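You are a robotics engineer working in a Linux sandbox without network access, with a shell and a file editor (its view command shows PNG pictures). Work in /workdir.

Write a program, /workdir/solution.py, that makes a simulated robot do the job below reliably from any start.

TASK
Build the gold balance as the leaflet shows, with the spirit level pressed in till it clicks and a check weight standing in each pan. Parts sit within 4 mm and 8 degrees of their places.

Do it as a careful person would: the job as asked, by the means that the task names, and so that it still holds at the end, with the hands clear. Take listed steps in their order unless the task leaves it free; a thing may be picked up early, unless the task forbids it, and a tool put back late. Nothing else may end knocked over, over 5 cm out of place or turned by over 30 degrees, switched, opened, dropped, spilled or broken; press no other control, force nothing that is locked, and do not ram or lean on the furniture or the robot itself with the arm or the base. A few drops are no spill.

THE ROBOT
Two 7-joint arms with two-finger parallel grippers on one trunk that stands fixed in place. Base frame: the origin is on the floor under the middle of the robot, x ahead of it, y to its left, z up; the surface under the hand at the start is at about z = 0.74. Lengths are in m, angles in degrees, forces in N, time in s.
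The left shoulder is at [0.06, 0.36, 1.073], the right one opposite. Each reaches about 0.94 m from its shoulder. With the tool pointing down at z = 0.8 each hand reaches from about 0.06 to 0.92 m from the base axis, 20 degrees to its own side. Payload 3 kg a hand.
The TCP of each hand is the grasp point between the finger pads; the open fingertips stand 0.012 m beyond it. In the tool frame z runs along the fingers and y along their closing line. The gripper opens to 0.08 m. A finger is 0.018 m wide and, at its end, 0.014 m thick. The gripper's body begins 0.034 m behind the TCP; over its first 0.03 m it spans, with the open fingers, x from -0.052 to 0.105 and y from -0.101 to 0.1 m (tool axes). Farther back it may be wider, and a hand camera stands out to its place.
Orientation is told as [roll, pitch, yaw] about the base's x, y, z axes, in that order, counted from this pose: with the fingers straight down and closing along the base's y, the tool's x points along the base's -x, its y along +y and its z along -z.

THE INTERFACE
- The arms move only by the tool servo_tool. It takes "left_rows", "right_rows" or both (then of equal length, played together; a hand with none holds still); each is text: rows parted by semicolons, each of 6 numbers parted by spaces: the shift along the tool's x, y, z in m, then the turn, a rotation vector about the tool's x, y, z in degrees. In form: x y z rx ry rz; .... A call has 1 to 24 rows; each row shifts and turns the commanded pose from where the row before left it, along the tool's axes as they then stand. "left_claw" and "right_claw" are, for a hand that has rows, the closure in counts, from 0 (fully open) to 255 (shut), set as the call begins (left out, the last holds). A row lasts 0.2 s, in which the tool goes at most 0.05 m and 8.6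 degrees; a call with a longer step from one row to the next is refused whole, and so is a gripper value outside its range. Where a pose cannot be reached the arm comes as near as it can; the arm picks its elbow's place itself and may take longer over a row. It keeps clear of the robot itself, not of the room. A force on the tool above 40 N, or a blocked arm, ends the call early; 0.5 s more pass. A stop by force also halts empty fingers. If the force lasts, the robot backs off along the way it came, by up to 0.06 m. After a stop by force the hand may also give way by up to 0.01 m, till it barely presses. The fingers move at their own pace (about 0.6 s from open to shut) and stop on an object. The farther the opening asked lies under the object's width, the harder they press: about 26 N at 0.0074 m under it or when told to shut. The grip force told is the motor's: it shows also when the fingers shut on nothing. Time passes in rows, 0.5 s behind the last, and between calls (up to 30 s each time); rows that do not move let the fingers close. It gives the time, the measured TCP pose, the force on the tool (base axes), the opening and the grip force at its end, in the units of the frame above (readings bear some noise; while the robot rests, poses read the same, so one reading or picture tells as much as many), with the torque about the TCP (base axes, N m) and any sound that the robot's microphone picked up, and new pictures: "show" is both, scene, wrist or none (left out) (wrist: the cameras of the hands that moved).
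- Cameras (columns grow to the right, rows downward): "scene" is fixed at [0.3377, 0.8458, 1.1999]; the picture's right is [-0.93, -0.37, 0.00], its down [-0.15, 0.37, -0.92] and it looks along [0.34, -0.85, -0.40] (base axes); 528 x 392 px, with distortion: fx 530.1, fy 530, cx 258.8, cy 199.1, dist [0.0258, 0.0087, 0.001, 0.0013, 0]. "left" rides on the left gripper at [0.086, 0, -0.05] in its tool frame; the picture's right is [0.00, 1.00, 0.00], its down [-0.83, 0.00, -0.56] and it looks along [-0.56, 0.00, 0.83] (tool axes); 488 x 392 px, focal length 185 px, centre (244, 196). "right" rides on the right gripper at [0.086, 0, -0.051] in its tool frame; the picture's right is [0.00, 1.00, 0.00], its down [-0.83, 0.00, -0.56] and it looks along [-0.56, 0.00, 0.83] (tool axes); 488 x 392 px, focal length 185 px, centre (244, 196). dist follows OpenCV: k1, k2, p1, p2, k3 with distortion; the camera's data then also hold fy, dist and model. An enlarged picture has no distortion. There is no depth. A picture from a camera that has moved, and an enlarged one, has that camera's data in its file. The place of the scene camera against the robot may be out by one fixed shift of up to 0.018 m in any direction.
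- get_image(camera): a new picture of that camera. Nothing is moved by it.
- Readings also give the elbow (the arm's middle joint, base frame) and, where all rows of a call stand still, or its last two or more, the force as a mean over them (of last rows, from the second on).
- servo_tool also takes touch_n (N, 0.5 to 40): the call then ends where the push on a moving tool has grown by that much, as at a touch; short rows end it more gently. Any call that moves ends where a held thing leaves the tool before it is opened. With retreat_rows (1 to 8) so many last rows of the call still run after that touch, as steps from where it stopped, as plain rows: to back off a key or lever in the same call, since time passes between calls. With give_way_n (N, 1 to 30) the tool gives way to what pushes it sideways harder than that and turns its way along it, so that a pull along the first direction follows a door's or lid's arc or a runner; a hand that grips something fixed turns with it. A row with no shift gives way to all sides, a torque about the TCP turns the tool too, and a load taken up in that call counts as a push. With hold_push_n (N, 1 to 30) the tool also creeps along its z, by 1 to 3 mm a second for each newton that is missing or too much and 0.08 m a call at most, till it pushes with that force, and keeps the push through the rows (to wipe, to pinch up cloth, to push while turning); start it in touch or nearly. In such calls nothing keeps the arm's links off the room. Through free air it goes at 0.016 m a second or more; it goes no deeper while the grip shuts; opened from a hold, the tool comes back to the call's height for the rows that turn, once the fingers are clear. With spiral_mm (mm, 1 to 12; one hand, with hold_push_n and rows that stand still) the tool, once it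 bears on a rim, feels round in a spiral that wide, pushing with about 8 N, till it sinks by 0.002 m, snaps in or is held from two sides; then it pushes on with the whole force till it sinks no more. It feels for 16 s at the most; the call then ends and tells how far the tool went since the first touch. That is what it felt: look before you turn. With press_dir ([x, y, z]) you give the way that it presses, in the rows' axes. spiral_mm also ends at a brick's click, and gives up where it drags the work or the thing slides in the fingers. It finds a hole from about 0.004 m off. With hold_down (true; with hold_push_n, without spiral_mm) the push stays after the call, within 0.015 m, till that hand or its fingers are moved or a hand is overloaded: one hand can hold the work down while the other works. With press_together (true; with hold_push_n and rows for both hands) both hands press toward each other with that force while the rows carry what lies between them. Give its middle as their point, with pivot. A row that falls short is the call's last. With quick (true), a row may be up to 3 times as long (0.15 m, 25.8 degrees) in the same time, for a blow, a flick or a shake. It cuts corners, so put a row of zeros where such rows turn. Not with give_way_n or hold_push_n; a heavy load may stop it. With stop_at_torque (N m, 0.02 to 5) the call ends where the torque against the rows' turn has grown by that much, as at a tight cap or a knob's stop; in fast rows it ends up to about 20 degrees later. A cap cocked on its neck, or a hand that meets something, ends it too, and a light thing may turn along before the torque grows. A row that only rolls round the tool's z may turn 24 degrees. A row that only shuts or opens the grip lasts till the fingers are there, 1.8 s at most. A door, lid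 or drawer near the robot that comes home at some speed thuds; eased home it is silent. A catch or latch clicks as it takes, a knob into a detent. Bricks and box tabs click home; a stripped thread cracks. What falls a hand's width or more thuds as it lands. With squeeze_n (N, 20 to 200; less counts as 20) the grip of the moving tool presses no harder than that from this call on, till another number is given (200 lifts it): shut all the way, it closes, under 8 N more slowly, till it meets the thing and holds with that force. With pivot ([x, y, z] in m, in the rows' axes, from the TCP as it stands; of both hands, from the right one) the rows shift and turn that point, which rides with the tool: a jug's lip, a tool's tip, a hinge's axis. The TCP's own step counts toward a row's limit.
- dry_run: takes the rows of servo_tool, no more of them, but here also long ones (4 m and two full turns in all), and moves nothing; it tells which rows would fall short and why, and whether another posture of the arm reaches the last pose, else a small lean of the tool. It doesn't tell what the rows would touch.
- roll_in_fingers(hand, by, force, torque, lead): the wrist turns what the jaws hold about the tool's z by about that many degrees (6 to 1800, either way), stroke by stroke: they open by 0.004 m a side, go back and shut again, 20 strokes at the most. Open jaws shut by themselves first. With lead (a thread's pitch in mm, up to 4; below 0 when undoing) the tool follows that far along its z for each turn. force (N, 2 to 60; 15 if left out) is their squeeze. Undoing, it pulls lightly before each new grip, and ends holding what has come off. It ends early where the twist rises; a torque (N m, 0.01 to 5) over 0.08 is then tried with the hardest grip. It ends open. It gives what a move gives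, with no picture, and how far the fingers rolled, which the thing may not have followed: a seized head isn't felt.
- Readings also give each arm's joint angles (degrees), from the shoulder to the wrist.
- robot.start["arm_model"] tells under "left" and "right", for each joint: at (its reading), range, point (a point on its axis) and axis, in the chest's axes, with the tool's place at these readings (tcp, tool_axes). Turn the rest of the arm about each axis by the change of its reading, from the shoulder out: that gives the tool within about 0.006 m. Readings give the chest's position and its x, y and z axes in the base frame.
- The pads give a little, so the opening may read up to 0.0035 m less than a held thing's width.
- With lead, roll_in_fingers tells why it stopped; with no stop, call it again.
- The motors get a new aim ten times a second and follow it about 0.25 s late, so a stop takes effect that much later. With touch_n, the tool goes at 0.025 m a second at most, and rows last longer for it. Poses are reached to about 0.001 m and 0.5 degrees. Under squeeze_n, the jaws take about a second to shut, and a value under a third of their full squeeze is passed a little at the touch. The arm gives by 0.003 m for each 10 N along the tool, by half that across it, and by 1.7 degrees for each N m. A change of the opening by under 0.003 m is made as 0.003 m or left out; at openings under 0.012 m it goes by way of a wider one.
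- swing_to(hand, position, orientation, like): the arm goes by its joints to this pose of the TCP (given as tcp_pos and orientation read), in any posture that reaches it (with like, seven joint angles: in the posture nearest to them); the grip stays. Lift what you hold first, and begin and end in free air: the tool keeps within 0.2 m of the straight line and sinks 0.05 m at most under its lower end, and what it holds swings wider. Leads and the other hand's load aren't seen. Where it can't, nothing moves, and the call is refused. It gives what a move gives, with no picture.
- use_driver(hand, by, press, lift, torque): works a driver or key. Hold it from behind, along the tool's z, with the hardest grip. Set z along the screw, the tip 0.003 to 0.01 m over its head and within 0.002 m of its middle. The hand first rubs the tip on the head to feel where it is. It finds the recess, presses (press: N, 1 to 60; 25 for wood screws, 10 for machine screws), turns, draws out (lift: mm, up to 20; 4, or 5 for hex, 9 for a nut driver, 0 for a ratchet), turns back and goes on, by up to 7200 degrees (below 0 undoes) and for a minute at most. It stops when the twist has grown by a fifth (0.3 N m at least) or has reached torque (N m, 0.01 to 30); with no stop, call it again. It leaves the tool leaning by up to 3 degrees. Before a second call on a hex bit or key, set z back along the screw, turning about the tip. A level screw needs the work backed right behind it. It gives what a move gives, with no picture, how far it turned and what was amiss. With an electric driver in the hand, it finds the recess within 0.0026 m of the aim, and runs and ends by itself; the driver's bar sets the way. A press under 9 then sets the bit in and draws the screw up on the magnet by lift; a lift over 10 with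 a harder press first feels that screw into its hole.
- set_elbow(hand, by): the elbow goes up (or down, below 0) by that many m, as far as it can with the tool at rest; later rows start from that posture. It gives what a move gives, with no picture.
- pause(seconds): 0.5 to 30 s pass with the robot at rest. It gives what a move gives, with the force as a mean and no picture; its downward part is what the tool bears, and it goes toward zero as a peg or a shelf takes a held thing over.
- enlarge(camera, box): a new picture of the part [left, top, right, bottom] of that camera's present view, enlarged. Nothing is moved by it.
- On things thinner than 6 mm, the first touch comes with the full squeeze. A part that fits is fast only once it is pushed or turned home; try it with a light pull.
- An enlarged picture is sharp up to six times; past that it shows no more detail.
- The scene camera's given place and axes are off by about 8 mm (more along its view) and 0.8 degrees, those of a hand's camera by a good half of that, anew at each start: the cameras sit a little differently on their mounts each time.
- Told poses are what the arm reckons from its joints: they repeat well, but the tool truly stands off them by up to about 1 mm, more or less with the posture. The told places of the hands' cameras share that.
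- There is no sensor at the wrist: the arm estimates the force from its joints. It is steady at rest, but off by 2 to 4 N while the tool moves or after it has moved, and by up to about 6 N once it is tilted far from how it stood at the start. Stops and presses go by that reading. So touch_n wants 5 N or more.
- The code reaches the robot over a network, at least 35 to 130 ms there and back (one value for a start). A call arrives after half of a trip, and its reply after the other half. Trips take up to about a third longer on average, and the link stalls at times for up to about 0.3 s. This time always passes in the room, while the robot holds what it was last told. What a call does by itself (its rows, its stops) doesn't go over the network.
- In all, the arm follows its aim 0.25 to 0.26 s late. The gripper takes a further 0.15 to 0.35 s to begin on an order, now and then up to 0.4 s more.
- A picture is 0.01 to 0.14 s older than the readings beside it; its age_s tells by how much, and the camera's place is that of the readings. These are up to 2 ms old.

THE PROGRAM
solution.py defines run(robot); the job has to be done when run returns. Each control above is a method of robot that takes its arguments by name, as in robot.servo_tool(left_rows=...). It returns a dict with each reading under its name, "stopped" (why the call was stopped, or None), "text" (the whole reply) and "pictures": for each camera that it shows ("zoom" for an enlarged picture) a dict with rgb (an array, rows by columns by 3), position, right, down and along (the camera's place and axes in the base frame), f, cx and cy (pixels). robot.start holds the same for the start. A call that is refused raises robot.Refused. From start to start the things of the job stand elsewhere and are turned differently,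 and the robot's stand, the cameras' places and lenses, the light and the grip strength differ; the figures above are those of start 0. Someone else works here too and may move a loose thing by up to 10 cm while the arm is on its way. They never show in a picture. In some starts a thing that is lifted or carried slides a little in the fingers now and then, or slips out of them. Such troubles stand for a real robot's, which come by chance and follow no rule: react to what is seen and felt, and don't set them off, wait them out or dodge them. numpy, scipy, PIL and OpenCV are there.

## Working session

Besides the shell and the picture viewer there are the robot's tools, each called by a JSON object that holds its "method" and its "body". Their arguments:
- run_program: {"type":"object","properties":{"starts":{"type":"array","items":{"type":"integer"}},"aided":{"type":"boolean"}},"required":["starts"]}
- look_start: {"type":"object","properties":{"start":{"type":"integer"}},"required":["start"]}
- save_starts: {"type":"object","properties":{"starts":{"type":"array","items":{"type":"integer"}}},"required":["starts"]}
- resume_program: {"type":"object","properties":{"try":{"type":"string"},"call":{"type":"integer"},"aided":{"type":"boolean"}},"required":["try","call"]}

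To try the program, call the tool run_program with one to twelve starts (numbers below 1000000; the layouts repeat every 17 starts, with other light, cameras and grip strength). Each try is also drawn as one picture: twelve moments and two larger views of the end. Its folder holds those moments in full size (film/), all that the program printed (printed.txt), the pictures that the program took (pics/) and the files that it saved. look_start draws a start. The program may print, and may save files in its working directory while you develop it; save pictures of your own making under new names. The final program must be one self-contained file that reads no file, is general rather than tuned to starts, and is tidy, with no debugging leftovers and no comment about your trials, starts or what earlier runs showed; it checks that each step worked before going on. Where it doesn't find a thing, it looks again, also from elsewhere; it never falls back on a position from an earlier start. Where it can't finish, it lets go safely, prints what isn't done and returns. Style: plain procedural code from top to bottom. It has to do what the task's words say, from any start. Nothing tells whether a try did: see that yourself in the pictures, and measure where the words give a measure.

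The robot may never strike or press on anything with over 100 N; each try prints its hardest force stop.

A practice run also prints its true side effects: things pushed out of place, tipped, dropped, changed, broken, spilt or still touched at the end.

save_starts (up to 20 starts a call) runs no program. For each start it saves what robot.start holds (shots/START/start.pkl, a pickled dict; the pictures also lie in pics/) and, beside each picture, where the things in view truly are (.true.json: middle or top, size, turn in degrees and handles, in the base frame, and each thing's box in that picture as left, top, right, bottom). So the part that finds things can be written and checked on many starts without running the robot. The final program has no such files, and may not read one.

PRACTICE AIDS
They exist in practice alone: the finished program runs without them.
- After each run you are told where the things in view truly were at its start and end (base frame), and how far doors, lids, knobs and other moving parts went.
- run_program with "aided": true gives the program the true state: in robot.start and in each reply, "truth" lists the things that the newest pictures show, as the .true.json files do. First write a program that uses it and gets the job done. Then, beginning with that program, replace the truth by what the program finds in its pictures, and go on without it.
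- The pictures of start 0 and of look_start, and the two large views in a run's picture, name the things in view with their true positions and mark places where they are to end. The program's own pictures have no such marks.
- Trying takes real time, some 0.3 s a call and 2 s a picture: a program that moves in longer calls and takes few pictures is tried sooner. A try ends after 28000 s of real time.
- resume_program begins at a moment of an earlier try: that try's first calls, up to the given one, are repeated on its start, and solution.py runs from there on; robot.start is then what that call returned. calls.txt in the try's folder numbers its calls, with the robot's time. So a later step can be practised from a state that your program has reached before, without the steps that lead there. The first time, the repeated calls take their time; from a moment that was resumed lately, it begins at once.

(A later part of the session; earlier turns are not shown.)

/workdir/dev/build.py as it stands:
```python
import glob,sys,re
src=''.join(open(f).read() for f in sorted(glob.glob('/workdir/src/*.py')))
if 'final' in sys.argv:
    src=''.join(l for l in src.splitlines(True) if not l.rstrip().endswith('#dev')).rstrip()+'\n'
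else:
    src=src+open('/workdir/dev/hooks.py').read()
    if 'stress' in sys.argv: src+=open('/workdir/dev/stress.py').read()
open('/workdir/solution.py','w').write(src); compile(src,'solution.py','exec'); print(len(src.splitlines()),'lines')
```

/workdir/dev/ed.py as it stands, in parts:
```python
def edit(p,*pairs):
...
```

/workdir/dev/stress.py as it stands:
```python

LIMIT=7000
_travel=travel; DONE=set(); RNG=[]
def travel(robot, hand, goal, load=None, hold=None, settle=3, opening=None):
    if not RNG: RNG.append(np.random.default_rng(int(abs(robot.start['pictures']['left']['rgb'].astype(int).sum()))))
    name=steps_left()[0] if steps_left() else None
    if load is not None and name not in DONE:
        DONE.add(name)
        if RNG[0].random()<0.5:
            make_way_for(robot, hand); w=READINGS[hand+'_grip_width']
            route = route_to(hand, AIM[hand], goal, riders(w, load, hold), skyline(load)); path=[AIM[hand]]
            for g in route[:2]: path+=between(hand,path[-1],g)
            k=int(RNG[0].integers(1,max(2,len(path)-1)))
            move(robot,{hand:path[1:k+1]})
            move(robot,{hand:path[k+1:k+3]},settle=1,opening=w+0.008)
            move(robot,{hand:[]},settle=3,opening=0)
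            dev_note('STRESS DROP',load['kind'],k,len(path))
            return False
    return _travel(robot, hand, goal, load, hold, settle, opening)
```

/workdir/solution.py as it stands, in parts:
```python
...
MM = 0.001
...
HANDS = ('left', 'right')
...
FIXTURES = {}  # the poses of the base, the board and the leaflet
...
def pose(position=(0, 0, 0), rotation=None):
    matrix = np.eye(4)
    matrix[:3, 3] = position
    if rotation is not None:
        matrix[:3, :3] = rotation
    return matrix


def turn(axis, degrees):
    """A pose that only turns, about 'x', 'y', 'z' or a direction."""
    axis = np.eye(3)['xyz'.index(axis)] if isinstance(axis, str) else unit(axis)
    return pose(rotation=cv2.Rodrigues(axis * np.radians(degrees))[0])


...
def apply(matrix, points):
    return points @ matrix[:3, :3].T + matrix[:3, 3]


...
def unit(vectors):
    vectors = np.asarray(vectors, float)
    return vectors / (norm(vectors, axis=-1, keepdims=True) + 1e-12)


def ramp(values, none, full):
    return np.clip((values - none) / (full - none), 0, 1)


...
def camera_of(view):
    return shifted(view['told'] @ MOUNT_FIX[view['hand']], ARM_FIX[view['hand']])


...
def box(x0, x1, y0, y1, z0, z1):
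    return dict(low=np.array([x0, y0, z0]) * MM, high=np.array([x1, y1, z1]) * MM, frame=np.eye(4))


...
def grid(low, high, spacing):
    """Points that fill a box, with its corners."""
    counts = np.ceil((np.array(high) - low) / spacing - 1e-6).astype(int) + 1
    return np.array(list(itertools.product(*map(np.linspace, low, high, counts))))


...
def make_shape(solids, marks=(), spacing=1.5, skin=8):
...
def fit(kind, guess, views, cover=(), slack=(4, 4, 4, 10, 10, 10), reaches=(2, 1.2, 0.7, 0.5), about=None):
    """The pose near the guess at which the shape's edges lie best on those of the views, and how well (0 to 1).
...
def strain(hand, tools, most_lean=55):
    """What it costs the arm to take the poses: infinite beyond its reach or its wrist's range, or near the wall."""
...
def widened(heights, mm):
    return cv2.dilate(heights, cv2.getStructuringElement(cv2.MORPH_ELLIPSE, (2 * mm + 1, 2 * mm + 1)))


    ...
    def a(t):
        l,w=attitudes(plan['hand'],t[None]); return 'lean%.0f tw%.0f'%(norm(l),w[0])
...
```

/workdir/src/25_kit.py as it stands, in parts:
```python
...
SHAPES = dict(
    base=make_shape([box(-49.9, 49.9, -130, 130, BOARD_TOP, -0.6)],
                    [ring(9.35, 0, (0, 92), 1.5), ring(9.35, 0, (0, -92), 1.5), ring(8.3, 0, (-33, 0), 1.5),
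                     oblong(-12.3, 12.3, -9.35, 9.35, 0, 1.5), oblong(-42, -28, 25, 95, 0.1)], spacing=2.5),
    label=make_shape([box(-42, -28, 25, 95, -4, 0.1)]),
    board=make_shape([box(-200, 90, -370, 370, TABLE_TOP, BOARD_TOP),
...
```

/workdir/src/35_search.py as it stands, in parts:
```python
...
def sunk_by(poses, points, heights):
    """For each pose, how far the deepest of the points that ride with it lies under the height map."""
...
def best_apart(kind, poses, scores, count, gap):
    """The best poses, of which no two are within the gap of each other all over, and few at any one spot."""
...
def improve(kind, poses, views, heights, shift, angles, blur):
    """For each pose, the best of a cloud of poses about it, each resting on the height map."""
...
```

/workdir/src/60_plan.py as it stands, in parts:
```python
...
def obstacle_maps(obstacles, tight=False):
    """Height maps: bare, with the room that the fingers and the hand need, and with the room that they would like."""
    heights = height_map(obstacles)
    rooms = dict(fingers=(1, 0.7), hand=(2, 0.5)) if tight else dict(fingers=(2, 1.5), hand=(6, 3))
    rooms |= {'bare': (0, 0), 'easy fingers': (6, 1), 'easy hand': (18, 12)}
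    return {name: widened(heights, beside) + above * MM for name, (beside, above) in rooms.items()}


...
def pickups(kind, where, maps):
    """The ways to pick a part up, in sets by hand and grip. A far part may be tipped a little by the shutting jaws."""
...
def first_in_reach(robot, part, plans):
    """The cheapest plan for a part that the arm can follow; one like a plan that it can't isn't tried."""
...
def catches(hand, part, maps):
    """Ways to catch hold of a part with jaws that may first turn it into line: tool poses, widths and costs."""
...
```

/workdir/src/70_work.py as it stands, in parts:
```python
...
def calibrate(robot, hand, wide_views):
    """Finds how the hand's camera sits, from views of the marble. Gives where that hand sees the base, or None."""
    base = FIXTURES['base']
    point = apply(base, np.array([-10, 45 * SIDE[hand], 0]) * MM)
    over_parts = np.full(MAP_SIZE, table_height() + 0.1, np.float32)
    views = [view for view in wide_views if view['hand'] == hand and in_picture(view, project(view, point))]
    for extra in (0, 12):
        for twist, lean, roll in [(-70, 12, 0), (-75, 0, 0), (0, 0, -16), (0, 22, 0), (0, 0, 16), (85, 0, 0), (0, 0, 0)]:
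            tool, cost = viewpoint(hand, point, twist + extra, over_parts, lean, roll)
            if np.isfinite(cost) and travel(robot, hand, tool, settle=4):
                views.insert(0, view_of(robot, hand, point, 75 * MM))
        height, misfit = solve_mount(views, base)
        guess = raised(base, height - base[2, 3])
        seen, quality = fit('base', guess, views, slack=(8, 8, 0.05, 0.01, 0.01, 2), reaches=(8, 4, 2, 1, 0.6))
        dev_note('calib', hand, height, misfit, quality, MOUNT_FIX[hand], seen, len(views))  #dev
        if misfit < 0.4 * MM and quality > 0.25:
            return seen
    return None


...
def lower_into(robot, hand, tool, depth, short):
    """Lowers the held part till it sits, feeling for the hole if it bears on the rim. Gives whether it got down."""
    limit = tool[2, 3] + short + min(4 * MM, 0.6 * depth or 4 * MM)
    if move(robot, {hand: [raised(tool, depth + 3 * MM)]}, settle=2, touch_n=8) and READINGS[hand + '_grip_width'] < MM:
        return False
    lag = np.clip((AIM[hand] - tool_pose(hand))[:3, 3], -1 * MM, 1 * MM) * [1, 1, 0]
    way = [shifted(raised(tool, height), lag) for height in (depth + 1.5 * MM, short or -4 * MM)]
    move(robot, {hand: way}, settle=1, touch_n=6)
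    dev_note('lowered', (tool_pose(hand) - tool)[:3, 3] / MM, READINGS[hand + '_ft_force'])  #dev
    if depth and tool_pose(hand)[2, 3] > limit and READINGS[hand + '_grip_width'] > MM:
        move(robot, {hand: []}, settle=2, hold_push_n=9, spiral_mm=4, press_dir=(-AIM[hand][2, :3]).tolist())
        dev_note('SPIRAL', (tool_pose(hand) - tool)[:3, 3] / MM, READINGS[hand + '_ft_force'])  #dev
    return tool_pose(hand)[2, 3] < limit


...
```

```bash
cd /workdir && cat src/20_shapes.py src/35_search.py
```

```text
# ---------------------------------------------------------------- shapes, as convex solids and edges

def box(x0, x1, y0, y1, z0, z1):
    return dict(low=np.array([x0, y0, z0]) * MM, high=np.array([x1, y1, z1]) * MM, frame=np.eye(4))


def tipped(solid, frame):
    return dict(solid, frame=frame)


def lathe(*profile, at=(0, 0)):
    """A round solid from its (radius, height) corners, foot first."""
    return dict(profile=np.array(profile) * MM, at=np.array([*at, 0]) * MM)


def ring(radius, height, at=(0, 0), sunk=0):
    """A circle that shows on a top face, or that far down in a mouth."""
    angles = np.linspace(0, 2 * np.pi, 25)
    x, y = at[0] + radius * np.cos(angles), at[1] + radius * np.sin(angles)
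    return dict(line=np.c_[x, y, 0 * x + height - sunk] * MM, sunk=sunk * MM)


def oblong(x0, x1, y0, y1, height, sunk=0):
    line = [[x, y, height - sunk] for x, y in [(x0, y0), (x1, y0), (x1, y1), (x0, y1), (x0, y0)]]
    return dict(line=np.array(line) * MM, sunk=sunk * MM)


def spread(start, end, spacing):
    count = max(1, int(round(norm(end - start) / spacing)))
    return start + np.outer((np.arange(count) + 0.5) / count, end - start)


def box_parts(solid, spacing):
    """A box's planes, corners, and edge points with their tangents and the normals of both faces."""
    low, high, frame = solid['low'], solid['high'], solid['frame']
    axes = frame[:3, :3].T
    planes = np.r_[np.c_[axes, high + axes @ frame[:3, 3]], np.c_[-axes, -low - axes @ frame[:3, 3]]]
    edges = []
    for along, side_a, side_b in itertools.product(range(3), (-1, 1), (-1, 1)):
        a, b = (along + 1) % 3, (along + 2) % 3
        start = low.copy()
        start[a], start[b] = (high if side_a > 0 else low)[a], (high if side_b > 0 else low)[b]
        for point in spread(start, start + np.eye(3)[along] * (high - low), spacing):
            edges.append([apply(frame, point), axes[along], side_a * axes[a], side_b * axes[b]])
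    return np.tile(planes, (3, 1)), apply(frame, np.array(list(itertools.product(*zip(low, high))))), edges


def lathe_parts(solid, spacing):
    """A round solid's cones (planes and corners), the points of its rims, and points along its wall."""
    profile, at = solid['profile'], solid['at']
    angles = np.arange(16) * np.pi / 8
    outward = np.c_[np.cos(angles), np.sin(angles), 0 * angles]
    cones, rims, walls = [], [], []
    for (r0, z0), (r1, z1) in zip(profile, profile[1:]):
        if z1 > z0:
            slope = (r1 - r0) / (z1 - z0)
            sides = np.c_[outward - slope * UP, outward @ at + 0.98 * r0 - slope * z0] / np.hypot(1, slope)
            corners = np.r_[outward * r0 + z0 * UP, outward * r1 + z1 * UP] + at
            cones.append((np.r_[sides, [[0, 0, 1, z1], [0, 0, -1, -z0]]], corners))
            walls += [[*at[:2], z, r, slope] for r, z in spread(np.array([r0, z0]), np.array([r1, z1]), spacing)]
    steps = unit(np.diff(np.r_[[[0, profile[0, 1]]], profile, [[0, profile[-1, 1]]]], axis=0))
    for (r, z), before, after in zip(profile, steps, steps[1:]):
        if before[0] * after[1] - before[1] * after[0] > 0.05:
            out_r, out_z = unit([before[1] + after[1], -before[0] - after[0]])
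            for angle in np.linspace(0, 2 * np.pi, max(8, int(2 * np.pi * r / spacing)), endpoint=False):
                radial = np.array([np.cos(angle), np.sin(angle), 0])
                rims.append([at + r * radial + z * UP, np.cross(UP, radial), out_r * radial + out_z * UP])
    return cones, rims, walls


def grid(low, high, spacing):
    """Points that fill a box, with its corners."""
    counts = np.ceil((np.array(high) - low) / spacing - 1e-6).astype(int) + 1
    return np.array(list(itertools.product(*map(np.linspace, low, high, counts))))


def skin_of(solid, spacing):
    """Points all over a solid's surface."""
    if 'profile' not in solid:
        points = grid(solid['low'], solid['high'], spacing)
        return apply(solid['frame'], points[((points == solid['low']) | (points == solid['high'])).any(1)])
    profile, points = np.r_[[[0, solid['profile'][0, 1]]], solid['profile']], []
    for start, end in zip(profile, profile[1:]):
        for r, z in np.linspace(end, start, int(norm(end - start) / spacing) + 1, endpoint=False):
            angles = np.linspace(0, 2 * np.pi, max(8, int(2 * np.pi * r / spacing)), endpoint=False)
            points.append(np.c_[r * np.cos(angles), r * np.sin(angles), 0 * angles + z] + solid['at'])
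    return np.vstack(points)


def gap_to(planes, points):
    """About how far points are outside the nearest solid; below zero inside."""
    return (np.tensordot(points, planes[..., :3], (-1, -1)) - planes[..., 3]).max(-1).min(-1)


def ray_spans(planes, origins, directions):
    """For each ray and solid, where the ray enters and leaves; it misses where it would leave first."""
    room = planes[..., 3] - np.tensordot(origins, planes[..., :3], (-1, -1))
    rate = np.tensordot(directions, planes[..., :3], (-1, -1)) + 1e-12
    cuts = room / rate
    return np.where(rate < 0, cuts, -np.inf).max(-1), np.where(rate > 0, cuts, np.inf).min(-1)


def make_shape(solids, marks=(), spacing=1.5, skin=8):
    spacing *= MM
    pieces, edges, creases, walls = [], [], [], []
    for solid in solids:
        if 'profile' in solid:
            cones, rims, wall = lathe_parts(solid, spacing)
            pieces, edges, walls = pieces + cones, edges + rims, walls + wall
        else:
            planes, corners, crease = box_parts(solid, spacing)
            pieces, creases = pieces + [(planes, corners)], creases + crease
    planes = np.array([piece[0] for piece in pieces])
    for point, tangent, a, b in creases:
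        if gap_to(planes, point + 0.1 * MM * np.array([a - b, b - a])).min() > 0:
            edges.append([point, tangent, unit(a + b)])
    edges = [[point, tangent, point + 0.2 * MM * out] for point, tangent, out in edges]
    plain = len(edges)
    for mark in marks:
        for start, end in zip(mark['line'], mark['line'][1:]):
            lift = (mark['sunk'] + 0.2 * MM) * UP
            edges += [[point, unit(end - start), point + lift] for point in spread(start, end, spacing)]
    corners = [piece[1] for piece in pieces]
    low, high = np.vstack(corners).min(0), np.vstack(corners).max(0)
    cloud = np.random.default_rng(0).uniform(low, high, (4000, 3))
    inside = cloud[gap_to(planes, cloud) < -0.5 * MM]
    return dict(planes=planes, corners=corners, edges=np.array(edges), plain=plain,
                walls=np.array(walls).reshape(-1, 5), inside=inside[:12], bulk=inside.mean(0),
                skin=np.vstack([skin_of(solid, skin * MM) for solid in solids]),
                middle=(low + high) / 2, size=high - low, round=all('profile' in solid for solid in solids),
                fine_skin=np.vstack([skin_of(solid, 2 * spacing) for solid in solids]).astype(np.float32))


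def outline(shape, eye):
    """The shape's edges as seen from a point: points, tangents, and whether each bounds it or is a mark."""
    edges = [shape['edges']]
    axis, radius, slope = shape['walls'][:, :3], shape['walls'][:, 3], shape['walls'][:, 4]
    to_eye = eye - axis
    cosine = (radius + slope * to_eye[:, 2]) / (np.hypot(to_eye[:, 0], to_eye[:, 1]) + 1e-9)
    for side in (-1, 1):
        angle = np.arctan2(to_eye[:, 1], to_eye[:, 0]) + side * np.arccos(np.clip(cosine, -1, 1))
        radial = np.c_[np.cos(angle), np.sin(angle), 0 * angle]
        points = axis + radius[:, None] * radial
        wall = np.stack([points, unit(slope[:, None] * radial + UP), points + 0.2 * MM * radial], 1)
        edges.append(wall[abs(cosine) < 0.97])
    points, tangents, probes = np.concatenate(edges).transpose(1, 0, 2)
    sight = unit(eye - probes)
    enters, leaves = ray_spans(shape['planes'], probes, sight)
    hits = enters < leaves
    marked = (np.arange(len(points)) >= shape['plain']) & (np.arange(len(points)) < len(shape['edges']))
    shown = ~(hits & (leaves > 0)).any(1) & (abs((tangents * sight).sum(1)) < 0.96)
    shown &= ~marked | (sight[:, 2] > np.where(probes[:, 2] - points[:, 2] > 0.3 * MM, 0.7, 0.25))
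    return points[shown], tangents[shown], (marked | ~hits.any(1))[shown]


def hidden_by(things, points, eye):
    """Which points lie behind any of the things, a list of (kind, pose)."""
    hidden = np.zeros(len(points), bool)
    centre = points.mean(0)
    reach = norm(points - centre, axis=1).max()
    for kind, where in things:
        shape = SHAPES[kind]
        middle = apply(where, shape['middle'])
        share = np.clip((middle - eye) @ (centre - eye) / norm(centre - eye) ** 2, 0, 1)
        if norm(eye + share * (centre - eye) - middle) < norm(shape['size']) / 2 + reach:
            local = apply(inv(where), points)
            enters, leaves = ray_spans(shape['planes'], local, unit(apply(inv(where), eye) - local))
            hidden |= ((enters < leaves - 0.1 * MM) & (leaves > 1.5 * MM)).any(1)
    return hidden


# ---------------------------------------------------------------- searching pictures for things

def cells_of(points):
    """Indices of points in a height map, whose cells are 1 mm wide."""
    cells = np.rint((points[..., :2] - MAP_CORNER) / MM).astype(int)
    return np.clip(cells[..., 0], 0, MAP_SIZE[0] - 1), np.clip(cells[..., 1], 0, MAP_SIZE[1] - 1)


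def table_height():
    return FIXTURES['base'][2, 3] + TABLE_TOP * MM if FIXTURES else TABLE_ABOUT


def height_map(things, under=None):
    """The height of the things, a list of (kind, pose), as seen from above; on the table or on another map."""
    heights = np.full(MAP_SIZE, table_height() if under is None else under, np.float32)
    for kind, where in things:
        for planes, corners in zip(SHAPES[kind]['planes'], SHAPES[kind]['corners']):
            rows, cols = cells_of(apply(where, corners))
            patch = np.s_[rows.min():rows.max() + 1, cols.min():cols.max() + 1]
            x, y = np.mgrid[patch] * MM + MAP_CORNER[:, None, None]
            enters, leaves = ray_spans(planes[None], apply(inv(where), np.dstack([x, y, 0 * x])), where[2, :3])
            heights[patch] = np.maximum(heights[patch], np.where(enters < leaves, leaves, 0)[..., 0])
    return heights


def ground_map(also=()):
    """The heights on which loose parts may rest, also on some other things; they don't rest on the leaflet's slope."""
    leaflet = height_map([('leaflet', FIXTURES['leaflet'])]) > table_height() + 8 * MM
    return height_map([*FIXTURES.items(), *also]) + np.float32(0.3) * leaflet


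def sunk_by(poses, points, heights):
    """For each pose, how far the deepest of the points that ride with it lies under the height map."""
    depths = []
    for some in np.array_split(poses.astype(np.float32), len(poses) // 500 + 1):
        cloud = apply_each(some, points.astype(np.float32))
        depths.append((heights[cells_of(cloud)] - cloud[..., 2]).max(1))
    return np.concatenate(depths)


def set_down(kind, poses, heights):
    """The poses, each raised or lowered till the part rests on the height map."""
    return raised(poses, sunk_by(poses, evenly(SHAPES[kind]['skin'], 100), heights))


def colour_maps(rgb):
    """How much each pixel looks like each material, from 0 to 1."""
    red, green, blue = cv2.split(cv2.GaussianBlur(rgb.astype(np.float32), (0, 0), 1.0) + 6)
    top = np.maximum(np.maximum(red, green), blue)
    yellow = (np.minimum(red, green) - blue) / top
    mat = ramp((green - (red + blue) / 2) / top, 0.07, 0.13) * ramp(green / red, 0.9, 1.0) * ramp(yellow, 0.45, 0.35)
    grey = ramp((red - blue) / top, 0.4, 0.25) * (1 - 0.7 * mat)
    around = cv2.medianBlur(np.minimum(top, 255).astype(np.uint8), 61) + np.float32(1)
    glare = ramp(np.minimum(red, green), 225, 250) * ramp(yellow, 0.11, 0.2)
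    brass = np.maximum(ramp(yellow, 0.3, 0.46), glare)
    return dict(mat=mat, grey=grey, brass=brass, red=ramp((red - green) / top, 0.35, 0.5),
                lime=ramp(yellow, 0.25, 0.4) * ramp(green / red, 0.95, 1.05), dark=ramp(top / around, 0.65, 0.4),
                black=grey * ramp(top / around, 0.95, 0.7))


def edge_field(rgb):
    """Thin, sharp edges as vectors whose angle is twice that of the edge's normal and whose length is up to 1."""
    shades = np.sqrt(rgb.astype(np.float32) + 8)
    fine, coarse = (np.gradient(cv2.GaussianBlur(shades, (0, 0), blur), axis=(0, 1)) for blur in (0.8, 3))
    squares = ((fine[1] + 1j * fine[0]) ** 2).sum(2)
    slope, angle = np.sqrt(abs(squares)), np.angle(squares)
    pixels = np.dstack(np.mgrid[:rgb.shape[0], :rgb.shape[1]][::-1])
    across = np.dstack([np.cos(angle / 2), np.sin(angle / 2)])
    ridge = (slope >= sample(slope, pixels + across)) & (slope > sample(slope, pixels - across))
    strength = np.maximum(slope - norm(np.dstack(coarse), axis=2) - 1.5 * np.median(slope), 0) * ridge
    return np.dstack([np.cos(angle), np.sin(angle)]) * (strength / (strength + 0.12))[..., None]


def silhouette(view, kind, where):
    """The pixels that a thing covers, and a few round them."""
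    mask = np.zeros(view['rgb'].shape[:2], np.uint8)
    for corners in SHAPES[kind]['corners']:
        pixels = np.clip(project(view, apply(where, corners)), -9999, 9999)
        cv2.fillConvexPoly(mask, cv2.convexHull(pixels.round().astype(np.int32)), 1)
    return cv2.dilate(mask, np.ones((5, 5))) > 0


def search_maps(view):
    """The view with maps of its materials and of its edges, without the edges of the board and the base."""
    field = edge_field(view['rgb']).astype(np.float32)
    for kind in ('base', 'board'):
        points, tangents, _ = outline(SHAPES[kind], apply(inv(FIXTURES[kind]), camera_of(view)[:3, 3]))
        ends = project(view, apply(FIXTURES[kind], points[:, None] + 2 * MM * tangents[:, None] * [[-1], [1]]))
        cv2.polylines(field, list(ends[in_picture(view, ends[:, 0], -9)].round().astype(np.int32)), False, (0, 0), 2)
    maps = colour_maps(view['rgb']) | {blur: cv2.GaussianBlur(field, (0, 0), blur) * 2.3 * blur for blur in BLURS}
    busy = cv2.GaussianBlur(norm(field, axis=2), (0, 0), 2)
    bent = cv2.GaussianBlur(norm(field, axis=2), (0, 0), 6) - norm(cv2.GaussianBlur(field, (0, 0), 6), axis=2)
    maps['steel'] = maps['grey'] * ramp(busy, 0.02, 0.09) * ramp(bent, 0.003, 0.02)
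    maps['steel'][silhouette(view, 'base', FIXTURES['base'])] *= 0.6
    maps['brass'][silhouette(view, 'label', FIXTURES['base'])] *= 0.3
    return view | maps


def explain_away(views, kind, where):
    """Wipes a thing that was found off the views' maps."""
    for view in views:
        mask = silhouette(view, kind, where)
        for name in ('brass', 'steel', 'black', 'red') + (() if kind == 'leaflet' else BLURS):
            view[name][mask] *= 0.5 if kind == 'leaflet' else 0


def evenly(points, count):
    return points[np.linspace(0, len(points) - 1, count).astype(int)]


@functools.lru_cache(None)
def stencil(kind, polar, azimuth):
    """As seen from a direction: points of a shape's outline, the next points along it, and points in and beside it."""
< truncated lines 285-300 >
...(0), -2 * MM, 2 * MM)


def likeness(kind, poses, views, heights, blur):
    """For each pose, how well the views show the shape's outline and material there (0 to about 0.6)."""
    shape, total, shown = SHAPES[kind], np.zeros(len(poses)), np.zeros(len(poses))
    middles = poses[:, :3, :3] @ shape['middle'] + poses[:, :3, 3]
    for view in views:
        camera = camera_of(view)
        near = np.flatnonzero(in_picture(view, project(view, middles), -max(shape['size']) * view['f']))
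        for some in np.array_split(near, len(near) // 4000 + 1) if len(near) else []:
            axes = poses[some, :3, :3]
            sight = unit(np.einsum('nji,nj->ni', axes, camera[:3, 3] - middles[some]))
            azimuth = np.arctan2(sight[:, 1], sight[:, 0])
            if shape['round']:
                axes, azimuth = axes @ Rotation.from_rotvec(np.outer(azimuth, UP)).as_matrix(), 0 * azimuth
            steps = np.rint(np.degrees([np.arccos(sight[:, 2]), azimuth % (2 * np.pi)]) / [[10], [20]]).astype(int)
            keys, index = np.unique(steps[0] * 100 + steps[1], return_inverse=True)
            points = np.array([stencil(kind, key // 100 * 10, key % 100 * 20) for key in keys])[index]
            local = points @ (axes.transpose(0, 2, 1) @ camera[:3, :3]).astype(np.float32)
            local += ((poses[some, :3, 3] - camera[:3, 3]) @ camera[:3, :3])[:, None]
            pixels = local[..., :2] / local[..., 2:] * np.float32(view['f']) + view['centre'].astype(np.float32)
            on, along, inside, outside = np.split(pixels, [36, 72, 84], 1)
            (u, v), field, seen = np.moveaxis(along - on, 2, 0), sample(view[blur], on), in_picture(view, on)
            edges = (field[..., 0] * (v * v - u * u) - field[..., 1] * 2 * u * v) / (u * u + v * v + 1e-6)
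            material = view[MATERIAL[kind]]
            colour = (0.2 + 0.8 * sample(material, inside).mean(1)) * (1 - 0.6 * sample(material, outside).mean(1))
            seen = seen * in_sight(middles[some], camera[:3, 3], heights)[:, None]
            total[some] += (np.clip(edges, -0.1, 0.8) * seen).mean(1) * colour
            shown[some] += seen.mean(1)
    return total / (shown + 0.6)


def best_apart(kind, poses, scores, count, gap):
    """The best poses, of which no two are within the gap of each other all over, and few at any one spot."""
    shape = SHAPES[kind]
    probes = shape['middle'] + np.r_[np.diag(shape['size']), -np.diag(shape['size'])] / 2
    order = np.argsort(-scores)[:12000]
    places = (poses[order, :3, :3] @ probes.T + poses[order, :3, 3:])[..., [2, 5] if shape['round'] else slice(6)]
    chosen, crowd = [], np.zeros(len(order))
    while len(order) and len(chosen) < count:
        chosen.append(order[0])
        crowd += norm((places - places[0]).mean(2), axis=1) < 15 * MM
        others = (norm(places - places[0], axis=1).max(1) > gap) & (crowd < count / 4)
        order, places, crowd = order[others], places[others], crowd[others]
    return poses[chosen], scores[chosen]


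def improve(kind, poses, views, heights, shift, angles, blur):
    """For each pose, the best of a cloud of poses about it, each resting on the height map."""
    middle = SHAPES[kind]['middle']
    changes = np.r_[np.zeros((1, 5)), np.random.default_rng(len(poses)).normal(size=(79, 5))]
    cloud = np.repeat(poses[:, None], len(changes), 1)
    cloud[..., :3, :3] = Rotation.from_rotvec(changes[:, 2:] * angles, degrees=True).as_matrix() @ cloud[..., :3, :3]
    cloud[..., :3, 3] += (poses[:, None, :3, :3] - cloud[..., :3, :3]) @ middle
    cloud[..., :2, 3] += changes[:, :2] * shift
    cloud = set_down(kind, cloud.reshape(-1, 4, 4), heights)
    scores = likeness(kind, cloud, views, heights, blur)
    best = scores.reshape(len(poses), -1).argmax(1) + np.arange(len(poses)) * len(changes)
    return cloud[best], scores[best]


def poses_at(kind, spots, rest, yaws, anchor='middle'):
    """Poses that rest in one way, at each yaw, with the shape's middle (or its bulk) over each spot."""
    turns = np.array([turn('z', yaw) @ rest @ pose(-SHAPES[kind][anchor]) for yaw in yaws])
    poses = np.repeat(turns[None], len(spots), 0)
    poses[..., :2, 3] += spots[:, None, :2]
    return poses.reshape(-1, 4, 4)


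def likely_poses(kind, rest, yaws, views, heights, area):
    """Poses of a part that rests in one way, at those spots in an area (x0, x1, y0, y1) that show its material."""
    shape = SHAPES[kind]
    bulk = apply(rest, shape['bulk'])[2] - apply(rest, shape['skin'])[:, 2].min()
    spots = np.mgrid[area[0]:area[1]:3.5 * MM, area[2]:area[3]:3.5 * MM].transpose(1, 2, 0)
    points = np.dstack([spots, heights[cells_of(spots)] + bulk])
    total, shown = 0, 0.5
    for view in views:
        pixels = project(view, points)
        seen = in_picture(view, pixels) * in_sight(points, camera_of(view)[:3, 3], heights)
        total = total + sample(cv2.GaussianBlur(view[MATERIAL[kind]], (0, 0), 4), pixels) * seen
        shown = shown + seen
    ground = widened(heights, 25) if kind == 'beam' else heights  # the shadow at the leaflet's foot looks like it
    sign = np.where(ground[cells_of(spots)] < heights.min() + 0.2, total / shown, 0)
    sign = sign / (0.1 + ndimage.maximum_filter(sign, 7)) * (sign > 0.12)
    yaws = yaws[:1] if shape['round'] and abs(rest[2, 2]) > 0.999 else yaws
    count = min(70000 // (len(yaws) * len(RESTS[kind])), 4000, (sign > 0).sum())
    return poses_at(kind, spots.reshape(-1, 2)[np.argsort(-sign.ravel())[:count]], rest, yaws, 'bulk')


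def holder_places(kind):
    """Where a kind of part can stand in the board's holders, as (pose, depth)."""
    places, depth = HOLDERS.get(kind, ((), 0))
    return [(FIXTURES['board'] @ pose(np.array(place) * MM) @ turn('z', yaw), depth * MM)
            for place in places for yaw in ((0,) if SHAPES[kind]['round'] else (0, 180))]


def open_seats(kind):
    """The empty seats for a kind of part that are there so far, as (pose, depth)."""
    return [(seat_pose(name), depth * MM) for name, (wanted, parent, _, depth) in SEATS.items()
            if wanted == kind and name not in SEATED and parent in ('base', *SEATED)]


def search(kind, views, heights, area):
    """The likeliest poses of a kind of part in an area, with their likeness, best first."""
    step = min(22.5, np.degrees(14 * MM / max(SHAPES[kind]['size'])))
    yaws = np.arange(0, 180 if kind in ('beam', 'collar') else 360, step)
    poses = np.concatenate([likely_poses(kind, rest, yaws, views, heights, area) for rest in RESTS[kind]])
    if len(poses):
        poses = set_down(kind, poses, heights)
        poses, scores = best_apart(kind, poses, likeness(kind, poses, views, heights, BLURS[0]), 60, 8 * MM)
        for count, shift, blur in [(40, 2, BLURS[0]), (24, 1.3, BLURS[1]), (16, 0.8, BLURS[1]), (10, 0.5, BLURS[1])]:
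            angles = shift * step * np.array([0.35, 0.35, 0.2])
            poses, scores = best_apart(kind, *improve(kind, poses, views, heights, shift * MM, angles, blur), count, 5 * MM)
    held = np.array([place for place, _ in holder_places(kind) + open_seats(kind)]).reshape(-1, 4, 4)
    held = held[((held[:, :2, 3] > area[::2]) & (held[:, :2, 3] < area[1::2])).all(1)]
    favour = np.r_[np.ones(len(poses)), np.full(len(held), 3 if kind == 'plate' else 1.5)]
    scores = likeness(kind, np.r_[poses, held], views, heights, BLURS[1]) * favour
    return best_apart(kind, np.r_[poses, held], scores, 12, 5 * MM)


def find_board(views):
    """The pose of the job board, from the outline of its green mat."""
    height = TABLE_ABOUT + (BOARD_TOP - TABLE_TOP) * MM
    x, y = np.mgrid[0.2:1.1:2 * MM, -0.7:0.7:2 * MM]
    points, green, shown = np.dstack([x, y, 0 * x + height]), 0, 1e-3
    for view in views:
        pixels = project(view, points)
        green = green + sample(colour_maps(view['rgb'])['mat'], pixels) * in_picture(view, pixels)
        shown = shown + in_picture(view, pixels)
    mat = ndimage.binary_opening(green / shown > 0.5, iterations=2)
    labels, count = ndimage.label(ndimage.binary_dilation(mat, iterations=12))
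    if not count:
        return None
    mat &= labels == np.bincount(labels.ravel())[1:].argmax() + 1
    centre, sides, angle = cv2.minAreaRect(points[mat][:, :2].astype(np.float32))
    if abs(np.sort(sides) - SHAPES['board']['size'][:2]).max() > 0.04:
        return None
    middle = SHAPES['board']['middle']
    return pose((*centre, height)) @ turn('z', (angle + 45) % 90 - 45) @ pose((-middle[0], -middle[1], -BOARD_TOP * MM))


def find_leaflet(views):
    """The pose of the leaflet behind the board, and its likeness."""
    base, table = FIXTURES['base'], height_map([])
    spots = apply(base, np.mgrid[0.15:0.4:6 * MM, -0.3:0.3:6 * MM, 0:1].reshape(3, -1).T)
    poses = poses_at('leaflet', spots, RESTS['leaflet'][0], np.arange(-27, 28, 3))
    poses[:, 2, 3] = table_height()
    poses, scores = best_apart('leaflet', poses, likeness('leaflet', poses, views, table, 2.5), 20, 10 * MM)
    for shift, blur in [(4, 2.5), (2, 2.5), (1, 1.2)]:
        poses, scores = improve('leaflet', poses, views, table, shift * MM, [0, 0, shift / 3], blur)
    return poses[scores.argmax()], scores.max()


def find_parts(kinds, views, heights, area, ruled_out=()):
    """Finds a part for each of the kinds, look-alikes together; gives (kind, pose, likeness) for those that show."""
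    found = []
    for group in LOOK_ALIKES:
        wanted = [kind for kind in kinds if kind in group]
        sites = []
        for kind in dict.fromkeys(wanted):
            for where, score in zip(*search(kind, views, heights, area)):
                middle = apply(where, SHAPES[kind]['middle'])
                if any(norm((middle - spot)[:2]) < 15 * MM for spot in ruled_out):
                    continue
                apart = max(17 * MM, 0.45 * max(SHAPES[kind]['size'][:2]))
                site = next((site for site in sites if norm((site['middle'] - middle)[:2]) < apart), None)
                if site is None:
                    sites.append(site := dict(middle=middle))
                site.setdefault(kind, (kind, where, score))
        table = [[site.get(kind, (kind, None, 0)) for site in sites] for kind in wanted]
        scores = np.array([[entry[2] for entry in row] for row in table]).reshape(len(wanted), len(sites))
        for row, col in zip(*linear_sum_assignment(scores, maximize=True)):
            if scores[row, col] > 0.06:
                found.append(table[row][col])
                explain_away(views, *table[row][col][:2])
    return found


def sign_of(kind, where, maps):
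    """How far the spots that tell a part's ends apart show as they should (-1 to 1; 0 where none can be seen)."""
    total, weight = 0.0, 0.05
    for (colour, places, facing), view in itertools.product(SIGNS.get(kind, ()), maps):
        points = apply(where, np.array(places) * MM)
        square = ramp(unit(camera_of(view)[:3, 3] - points.mean(0)) @ where[:3, :3] @ facing, 0.2 + 0.25 * (colour == 'dark'), 0.7)
        total += square * (2 * sample(view[colour], project(view, points)[None]).mean() - 1)
        weight += square
    return total / weight


def end_for_end(kind, where):
    middle = SHAPES[kind]['bulk' if kind == 'beam' else 'middle']
    return where @ pose(middle) @ turn('z' if kind == 'plate' else 'y', 180) @ pose(-middle)


def squared_up(kind, where, share=0.5):
    """The pose turned till the part's axis is exactly upright, level or upside down, about that share of its height."""
    pivot, axis = share * SHAPES[kind]['size'] * UP, where[:3, 2]
    direction = UP * np.sign(axis[2]) if abs(axis[2]) > 0.7 else unit(axis * [1, 1, 0])
    return turned_onto(where @ pose(pivot), 2, direction) @ pose(-pivot)


def unrest(kind, where, heights):
    """How surely (0 to 1) a part couldn't stay tilted like that, with nothing near to lean on."""
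    rows, cols = cells_of(apply(where, SHAPES[kind]['skin']))
    if np.ptp(heights[max(rows.min() - 3, 0):rows.max() + 4, max(cols.min() - 3, 0):cols.max() + 4]) > 1.5 * MM:
        return 0
    tilts = np.array([degrees_between(one[:3, 2], UP) for one in (where, UPRIGHT, DOWN, *RESTS[kind])])
    return ramp(abs(tilts[1:] - tilts[0]).min(), 8, 16)


def credence(result):
    """The merit of a (kind, pose, merit), lessened if the part would be lying overturned."""
    kind, where, merit = result
    return merit - 0.15 * (degrees_between(where[:3, 2], UP) > OVERTURNED.get(kind, 180))


def best_fit(guesses, views, maps, cover):
    """Fits each guess, a (kind, pose), to close views, and then poses near the best. Gives kind, pose and merit."""
    results, heights = [], height_map(cover)

    def fitted(kind, guess, reaches):
        where, quality = fit(kind, guess, views, cover, reaches=reaches)
        results.append((kind, where, quality + 0.15 * sign_of(kind, where, maps) - 0.1 * unrest(kind, where, heights)))
        return where, quality

    def try_out(kind, guess):
        where, quality = fitted(kind, guess, (2.5, 1.3, 0.7, 0.5))
        if quality > 0.3:
            others = [squared_up(kind, where, share) for share in (0, 1) if unrest(kind, where, heights)]
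            if kind in ('level', 'post', 'plate', 'weight') or kind == 'beam' and where[2, 2] < 0:
                others.append(end_for_end(kind, where))
            for other in others:
                fitted(kind, other, (1.3, 0.7, 0.5))

    for kind, guess in guesses:
        try_out(kind, guess)
    for axis, lean in itertools.product('yx', (4, -4)):
        kind, where, merit = max(results, key=credence)
        if merit < 0.85:
            try_out(guesses[0][0], guesses[0][1] @ turn(axis, lean))
            try_out(kind, where @ turn(axis, lean))
            try_out(kind, where @ pose((0, 0, lean * 0.75 * MM)) @ turn(axis, lean / 2))
    return max(results, key=credence)


def close_maps(views, point):
    """Search maps of close views, at the scale of the survey's."""
    scales = [view['f'] * MM / norm(camera_of(view)[:3, 3] - point) for view in views]
    return [search_maps(shrunk(view, max(1.0, scale / 1.6))) for view, scale in zip(views, scales)]


def identify(kinds, guesses, views, cover):
    """Which of the kinds the close views show near the first guess, a (kind, pose); with its pose and merit."""
    middle = apply(guesses[0][1], SHAPES[guesses[0][0]]['middle'])
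    maps, parts = close_maps(views, middle), [thing for thing in cover if thing[0] not in FIXTURES]
    for kind, where in parts:
        explain_away(maps, kind, where)
    heights = ground_map(parts if middle[2] > FIXTURES['base'][2, 3] + 60 * MM else ())
    guesses = guesses + [(guesses[0][0], squared_up(*guesses[0]))]
    for kind in kinds:
        poses, scores = search(kind, maps, heights, (middle[:2, None] + [-22 * MM, 22 * MM]).ravel())
        guesses += [(kind, where) for where in poses[:2]] + [(kind, squared_up(kind, where)) for where in poses[:1]]
    return best_fit(guesses, views, maps, cover)
```

```bash
cd /workdir && cat dev/ed.py; python dev/build.py final && awk 'length>120 {print NR": "length": "$0}' solution.py; grep -n "dev_\|#dev" solution.py; python -m pyflakes solution.py 2>&1 | head; python -m pycodestyle --max-line-length=120 solution.py 2>&1 | head -3
```

```text
def edit(p,*pairs):
    p='/workdir/'+p; s=open(p).read()
    for a,b in pairs:
        if isinstance(a,tuple):
            i=s.index(a[0]); j=s.index(a[1],i+1) if a[1] else len(s); s=s[:i]+b+s[j:]
        else:
            assert a in s,(p,a); s=s.replace(a,b)
    open(p,'w').write(s)
2094 lines
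365: 122:     hand=make_shape([box(-20, 20, -103, 103, -105, -34), box(-53, -20, -18, 18, -82, -44), box(20, 95, -13, 13, -80, -60),
749: 124:             poses, scores = best_apart(kind, *improve(kind, poses, views, heights, shift * MM, angles, blur), count, 5 * MM)
820: 131:         square = ramp(unit(camera_of(view)[:3, 3] - points.mean(0)) @ where[:3, :3] @ facing, 0.2 + 0.25 * (colour == 'dark'), 0.7)
1263: 123:     sides = [turn('z', spin + 90 * (closing == 'x')) for spin in np.arange(0, 360, 22.5 if SHAPES[kind]['round'] else 180)]
1269: 126:     grips = [pose(point) @ one @ pose((0, 0, -3 * MM)) for point in grid(low + inset, high - inset, 10 * MM) for one in turns]
1420: 123:     free = np.maximum(widened(heights, room)[cells] - spots[:, 2], spots[:, 2] + widened(-heights, room)[cells]) < 0.5 * MM
1578: 123:     """The best pose in which to let go of a caught part over one of the spots: as it lay, or tipped back; and its cost."""
1604: 121:     ways = sorted((way for hand in HANDS for way in catches(hand, part, floor)), key=lambda way: way[0]) if spots else []
1614: 124:     return first_in_reach(robot, part, sorted((plan for plan in plans if plan['cost'] < 99), key=lambda plan: plan['cost']))
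1650: 124:     now, later = (min((way['costs'].min() for way in pickups(kind, part['pose'], obstacle_maps(obstacles))), default=np.inf)
1664: 121:         for twist, lean, roll in [(-70, 12, 0), (-75, 0, 0), (0, 0, -16), (0, 22, 0), (0, 0, 16), (85, 0, 0), (0, 0, 0)]:
1682: 121:     shift = fit('base', guess, views, slack=(8, 8, 0.05, 0.01, 0.01, 2), reaches=(8, 4, 2, 1))[0] @ inv(FIXTURES['base'])
1685: 123:         if (abs(apply(inv(old), part['pose'][:3, 3]) - SHAPES['board']['middle']) < SHAPES['board']['size'] / 2)[:2].all():
1980: 123:     tool = tools[np.argmin(strain(hand, tools) + 20 * ramp(sunk_by(tools, SHAPES['hand']['skin'], heights), -0.015, 0.01))]
python3.13: No module named pyflakes
python3.13: No module named pycodestyle
```

```bash
cd /workdir && cp -r src /tmp/src_018 && python - <<'E'
exec(open('/workdir/dev/ed.py').read())
edit('src/25_kit.py',
("""    hand=make_shape([box(-20, 20, -103, 103, -105, -34), box(-53, -20, -18, 18, -82, -44), box(20, 95, -13, 13, -80, -60),
""","""    hand=make_shape([box(-20, 20, -103, 103, -105, -34),
                     box(-53, -20, -18, 18, -82, -44), box(20, 95, -13, 13, -80, -60),
"""))
edit('src/35_search.py',
("""            poses, scores = best_apart(kind, *improve(kind, poses, views, heights, shift * MM, angles, blur), count, 5 * MM)
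""","""            poses, scores = improve(kind, poses, views, heights, shift * MM, angles, blur)
            poses, scores = best_apart(kind, poses, scores, count, 5 * MM)
"""),
("""        square = ramp(unit(camera_of(view)[:3, 3] - points.mean(0)) @ where[:3, :3] @ facing, 0.2 + 0.25 * (colour == 'dark'), 0.7)
""","""        sight = unit(camera_of(view)[:3, 3] - points.mean(0)) @ where[:3, :3]
        square = ramp(sight @ facing, 0.45 if colour == 'dark' else 0.2, 0.7)
"""))
edit('src/60_plan.py',
("""    sides = [turn('z', spin + 90 * (closing == 'x')) for spin in np.arange(0, 360, 22.5 if SHAPES[kind]['round'] else 180)]
""","""    spins = np.arange(0, 360, 22.5 if SHAPES[kind]['round'] else 180)
    sides = [turn('z', spin + 90 * (closing == 'x')) for spin in spins]
"""),
("""    grips = [pose(point) @ one @ pose((0, 0, -3 * MM)) for point in grid(low + inset, high - inset, 10 * MM) for one in turns]
""","""    points = grid(low + inset, high - inset, 10 * MM)
    grips = [pose(point) @ one @ pose((0, 0, -3 * MM)) for point in points for one in turns]
"""),
("""    free = np.maximum(widened(heights, room)[cells] - spots[:, 2], spots[:, 2] + widened(-heights, room)[cells]) < 0.5 * MM
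""","""    highest, lowest = widened(heights, room)[cells], -widened(-heights, room)[cells]
    free = np.maximum(highest - spots[:, 2], spots[:, 2] - lowest) < 0.5 * MM
"""),
('''"""The best pose in which to let go of a caught part over one of the spots: as it lay, or tipped back; and its cost."""''',
 '''"""The best pose to let go of a caught part in, over one of the spots: as it lay, or tipped back; and its cost."""'''),
("""    ways = sorted((way for hand in HANDS for way in catches(hand, part, floor)), key=lambda way: way[0]) if spots else []
    for cost, hand, tool, width in ways:
""","""    ways = [way for hand in HANDS for way in catches(hand, part, floor)] if spots else []
    for cost, hand, tool, width in sorted(ways, key=lambda way: way[0]):
"""),
("""    return first_in_reach(robot, part, sorted((plan for plan in plans if plan['cost'] < 99), key=lambda plan: plan['cost']))
""","""    plans.sort(key=lambda plan: plan['cost'])
    return first_in_reach(robot, part, [plan for plan in plans if plan['cost'] < 99])
"""),
("""    now, later = (min((way['costs'].min() for way in pickups(kind, part['pose'], obstacle_maps(obstacles))), default=np.inf)
                  for obstacles in (FIXTURES.items(), list(FIXTURES.items()) + before))
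""","""    sets = [pickups(kind, part['pose'], obstacle_maps([*FIXTURES.items(), *built])) for built in ([], before)]
    now, later = (min((way['costs'].min() for way in ways), default=np.inf) for ways in sets)
"""))
edit('src/70_work.py',
("""    for extra in (0, 12):
        for twist, lean, roll in [(-70, 12, 0), (-75, 0, 0), (0, 0, -16), (0, 22, 0), (0, 0, 16), (85, 0, 0), (0, 0, 0)]:
""","""    angles = [(-70, 12, 0), (-75, 0, 0), (0, 0, -16), (0, 22, 0), (0, 0, 16), (85, 0, 0), (0, 0, 0)]
    for extra in (0, 12):
        for twist, lean, roll in angles:
"""),
("""    shift = fit('base', guess, views, slack=(8, 8, 0.05, 0.01, 0.01, 2), reaches=(8, 4, 2, 1))[0] @ inv(FIXTURES['base'])
""","""    base = fit('base', guess, views, slack=(8, 8, 0.05, 0.01, 0.01, 2), reaches=(8, 4, 2, 1))[0]
    shift = base @ inv(FIXTURES['base'])
"""),
("""        if (abs(apply(inv(old), part['pose'][:3, 3]) - SHAPES['board']['middle']) < SHAPES['board']['size'] / 2)[:2].all():
""","""        off_middle = abs(apply(inv(old), part['pose'][:3, 3]) - SHAPES['board']['middle'])
        if (off_middle < SHAPES['board']['size'] / 2)[:2].all():
"""),
("""    tool = tools[np.argmin(strain(hand, tools) + 20 * ramp(sunk_by(tools, SHAPES['hand']['skin'], heights), -0.015, 0.01))]
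""","""    nearness = ramp(sunk_by(tools, SHAPES['hand']['skin'], heights), -0.015, 0.01)
    tool = tools[np.argmin(strain(hand, tools) + 20 * nearness)]
"""),
("min(4 * MM, 0.6 * depth or 4 * MM)","min(4 * MM, 0.75 * depth or 4 * MM)"))
E
python dev/build.py final && awk 'length>120 {print NR": "length": "$0}' solution.py
python - <<'E'
import ast,re,collections
s=open('/workdir/solution.py').read(); t=ast.parse(s)
names=collections.Counter(n.id for n in ast.walk(t) if isinstance(n,ast.Name) and isinstance(n.ctx,ast.Load))
top=[n.name for n in t.body if isinstance(n,ast.FunctionDef)]+[x.id for n in t.body if isinstance(n,ast.Assign) for tt in n.targets for x in ast.walk(tt) if isinstance(x,ast.Name)]
top+=[ (a.asname or a.name) for n in t.body if isinstance(n,(ast.Import,ast.ImportFrom)) for a in n.names]
print('unused top',[n for n in top if not names[n]])
import builtins
for f in [n for n in t.body if isinstance(n,ast.FunctionDef)]:
    st={n.id for n in ast.walk(f) if isinstance(n,ast.Name) and isinstance(n.ctx,ast.Store)}|{a.arg for n in ast.walk(f) if isinstance(n,ast.arguments) for a in n.args+n.kwonlyargs+([n.vararg] if n.vararg else [])+([n.kwarg] if n.kwarg else [])}|{n.name for n in ast.walk(f) if isinstance(n,ast.FunctionDef) and n is not f}|{n.name for n in ast.walk(f) if isinstance(n,ast.ExceptHandler) and n.name}
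    ld={n.id for n in ast.walk(f) if isinstance(n,ast.Name) and isinstance(n.ctx,ast.Load)}
    if st-ld-{'_'}: print(f.name,'unused',st-ld-{'_'})
    und=ld-st-set(top)-set(dir(builtins))
    if und: print(f.name,'UNDEFINED',und)
    sh=st&set(top)
    if sh: print(f.name,'shadows',sh)
print('no docstring:',[f.name for f in t.body if isinstance(f,ast.FunctionDef) and not ast.get_docstring(f)])
E
```

```text
2105 lines
unused top ['run']
hidden_by shadows {'things'}
height_map shadows {'things'}
find_parts shadows {'spot'}
identify unused {'scores'}
vein_matches shadows {'spot', 'grid', 'likeness', 'search'}
solve_mount shadows {'search'}
grips_of unused {'width'}
free_spots shadows {'spot'}
stopovers shadows {'spot'}
fetching_move shadows {'spot'}
no docstring: ['pose', 'shifted', 'raised', 'apply', 'apply_each', 'unit', 'ramp', 'degrees_between', 'rotation_vector', 'camera_of', 'in_picture', 'make_view', 'shrunk', 'box', 'tipped', 'oblong', 'spread', 'make_shape', 'table_height', 'evenly', 'end_for_end', 'peak_shift', 'tool_pose', 'widened', 'finger_poses', 'finger_skin', 'rows_along', 'make_way_for', 'opening_for', 'middle_of', 'is_loose', 'forget', 'steps_left', 'kinds_left', 'missing_kinds', 'holds', 'let_go', 'level_clicked', 'run']
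```

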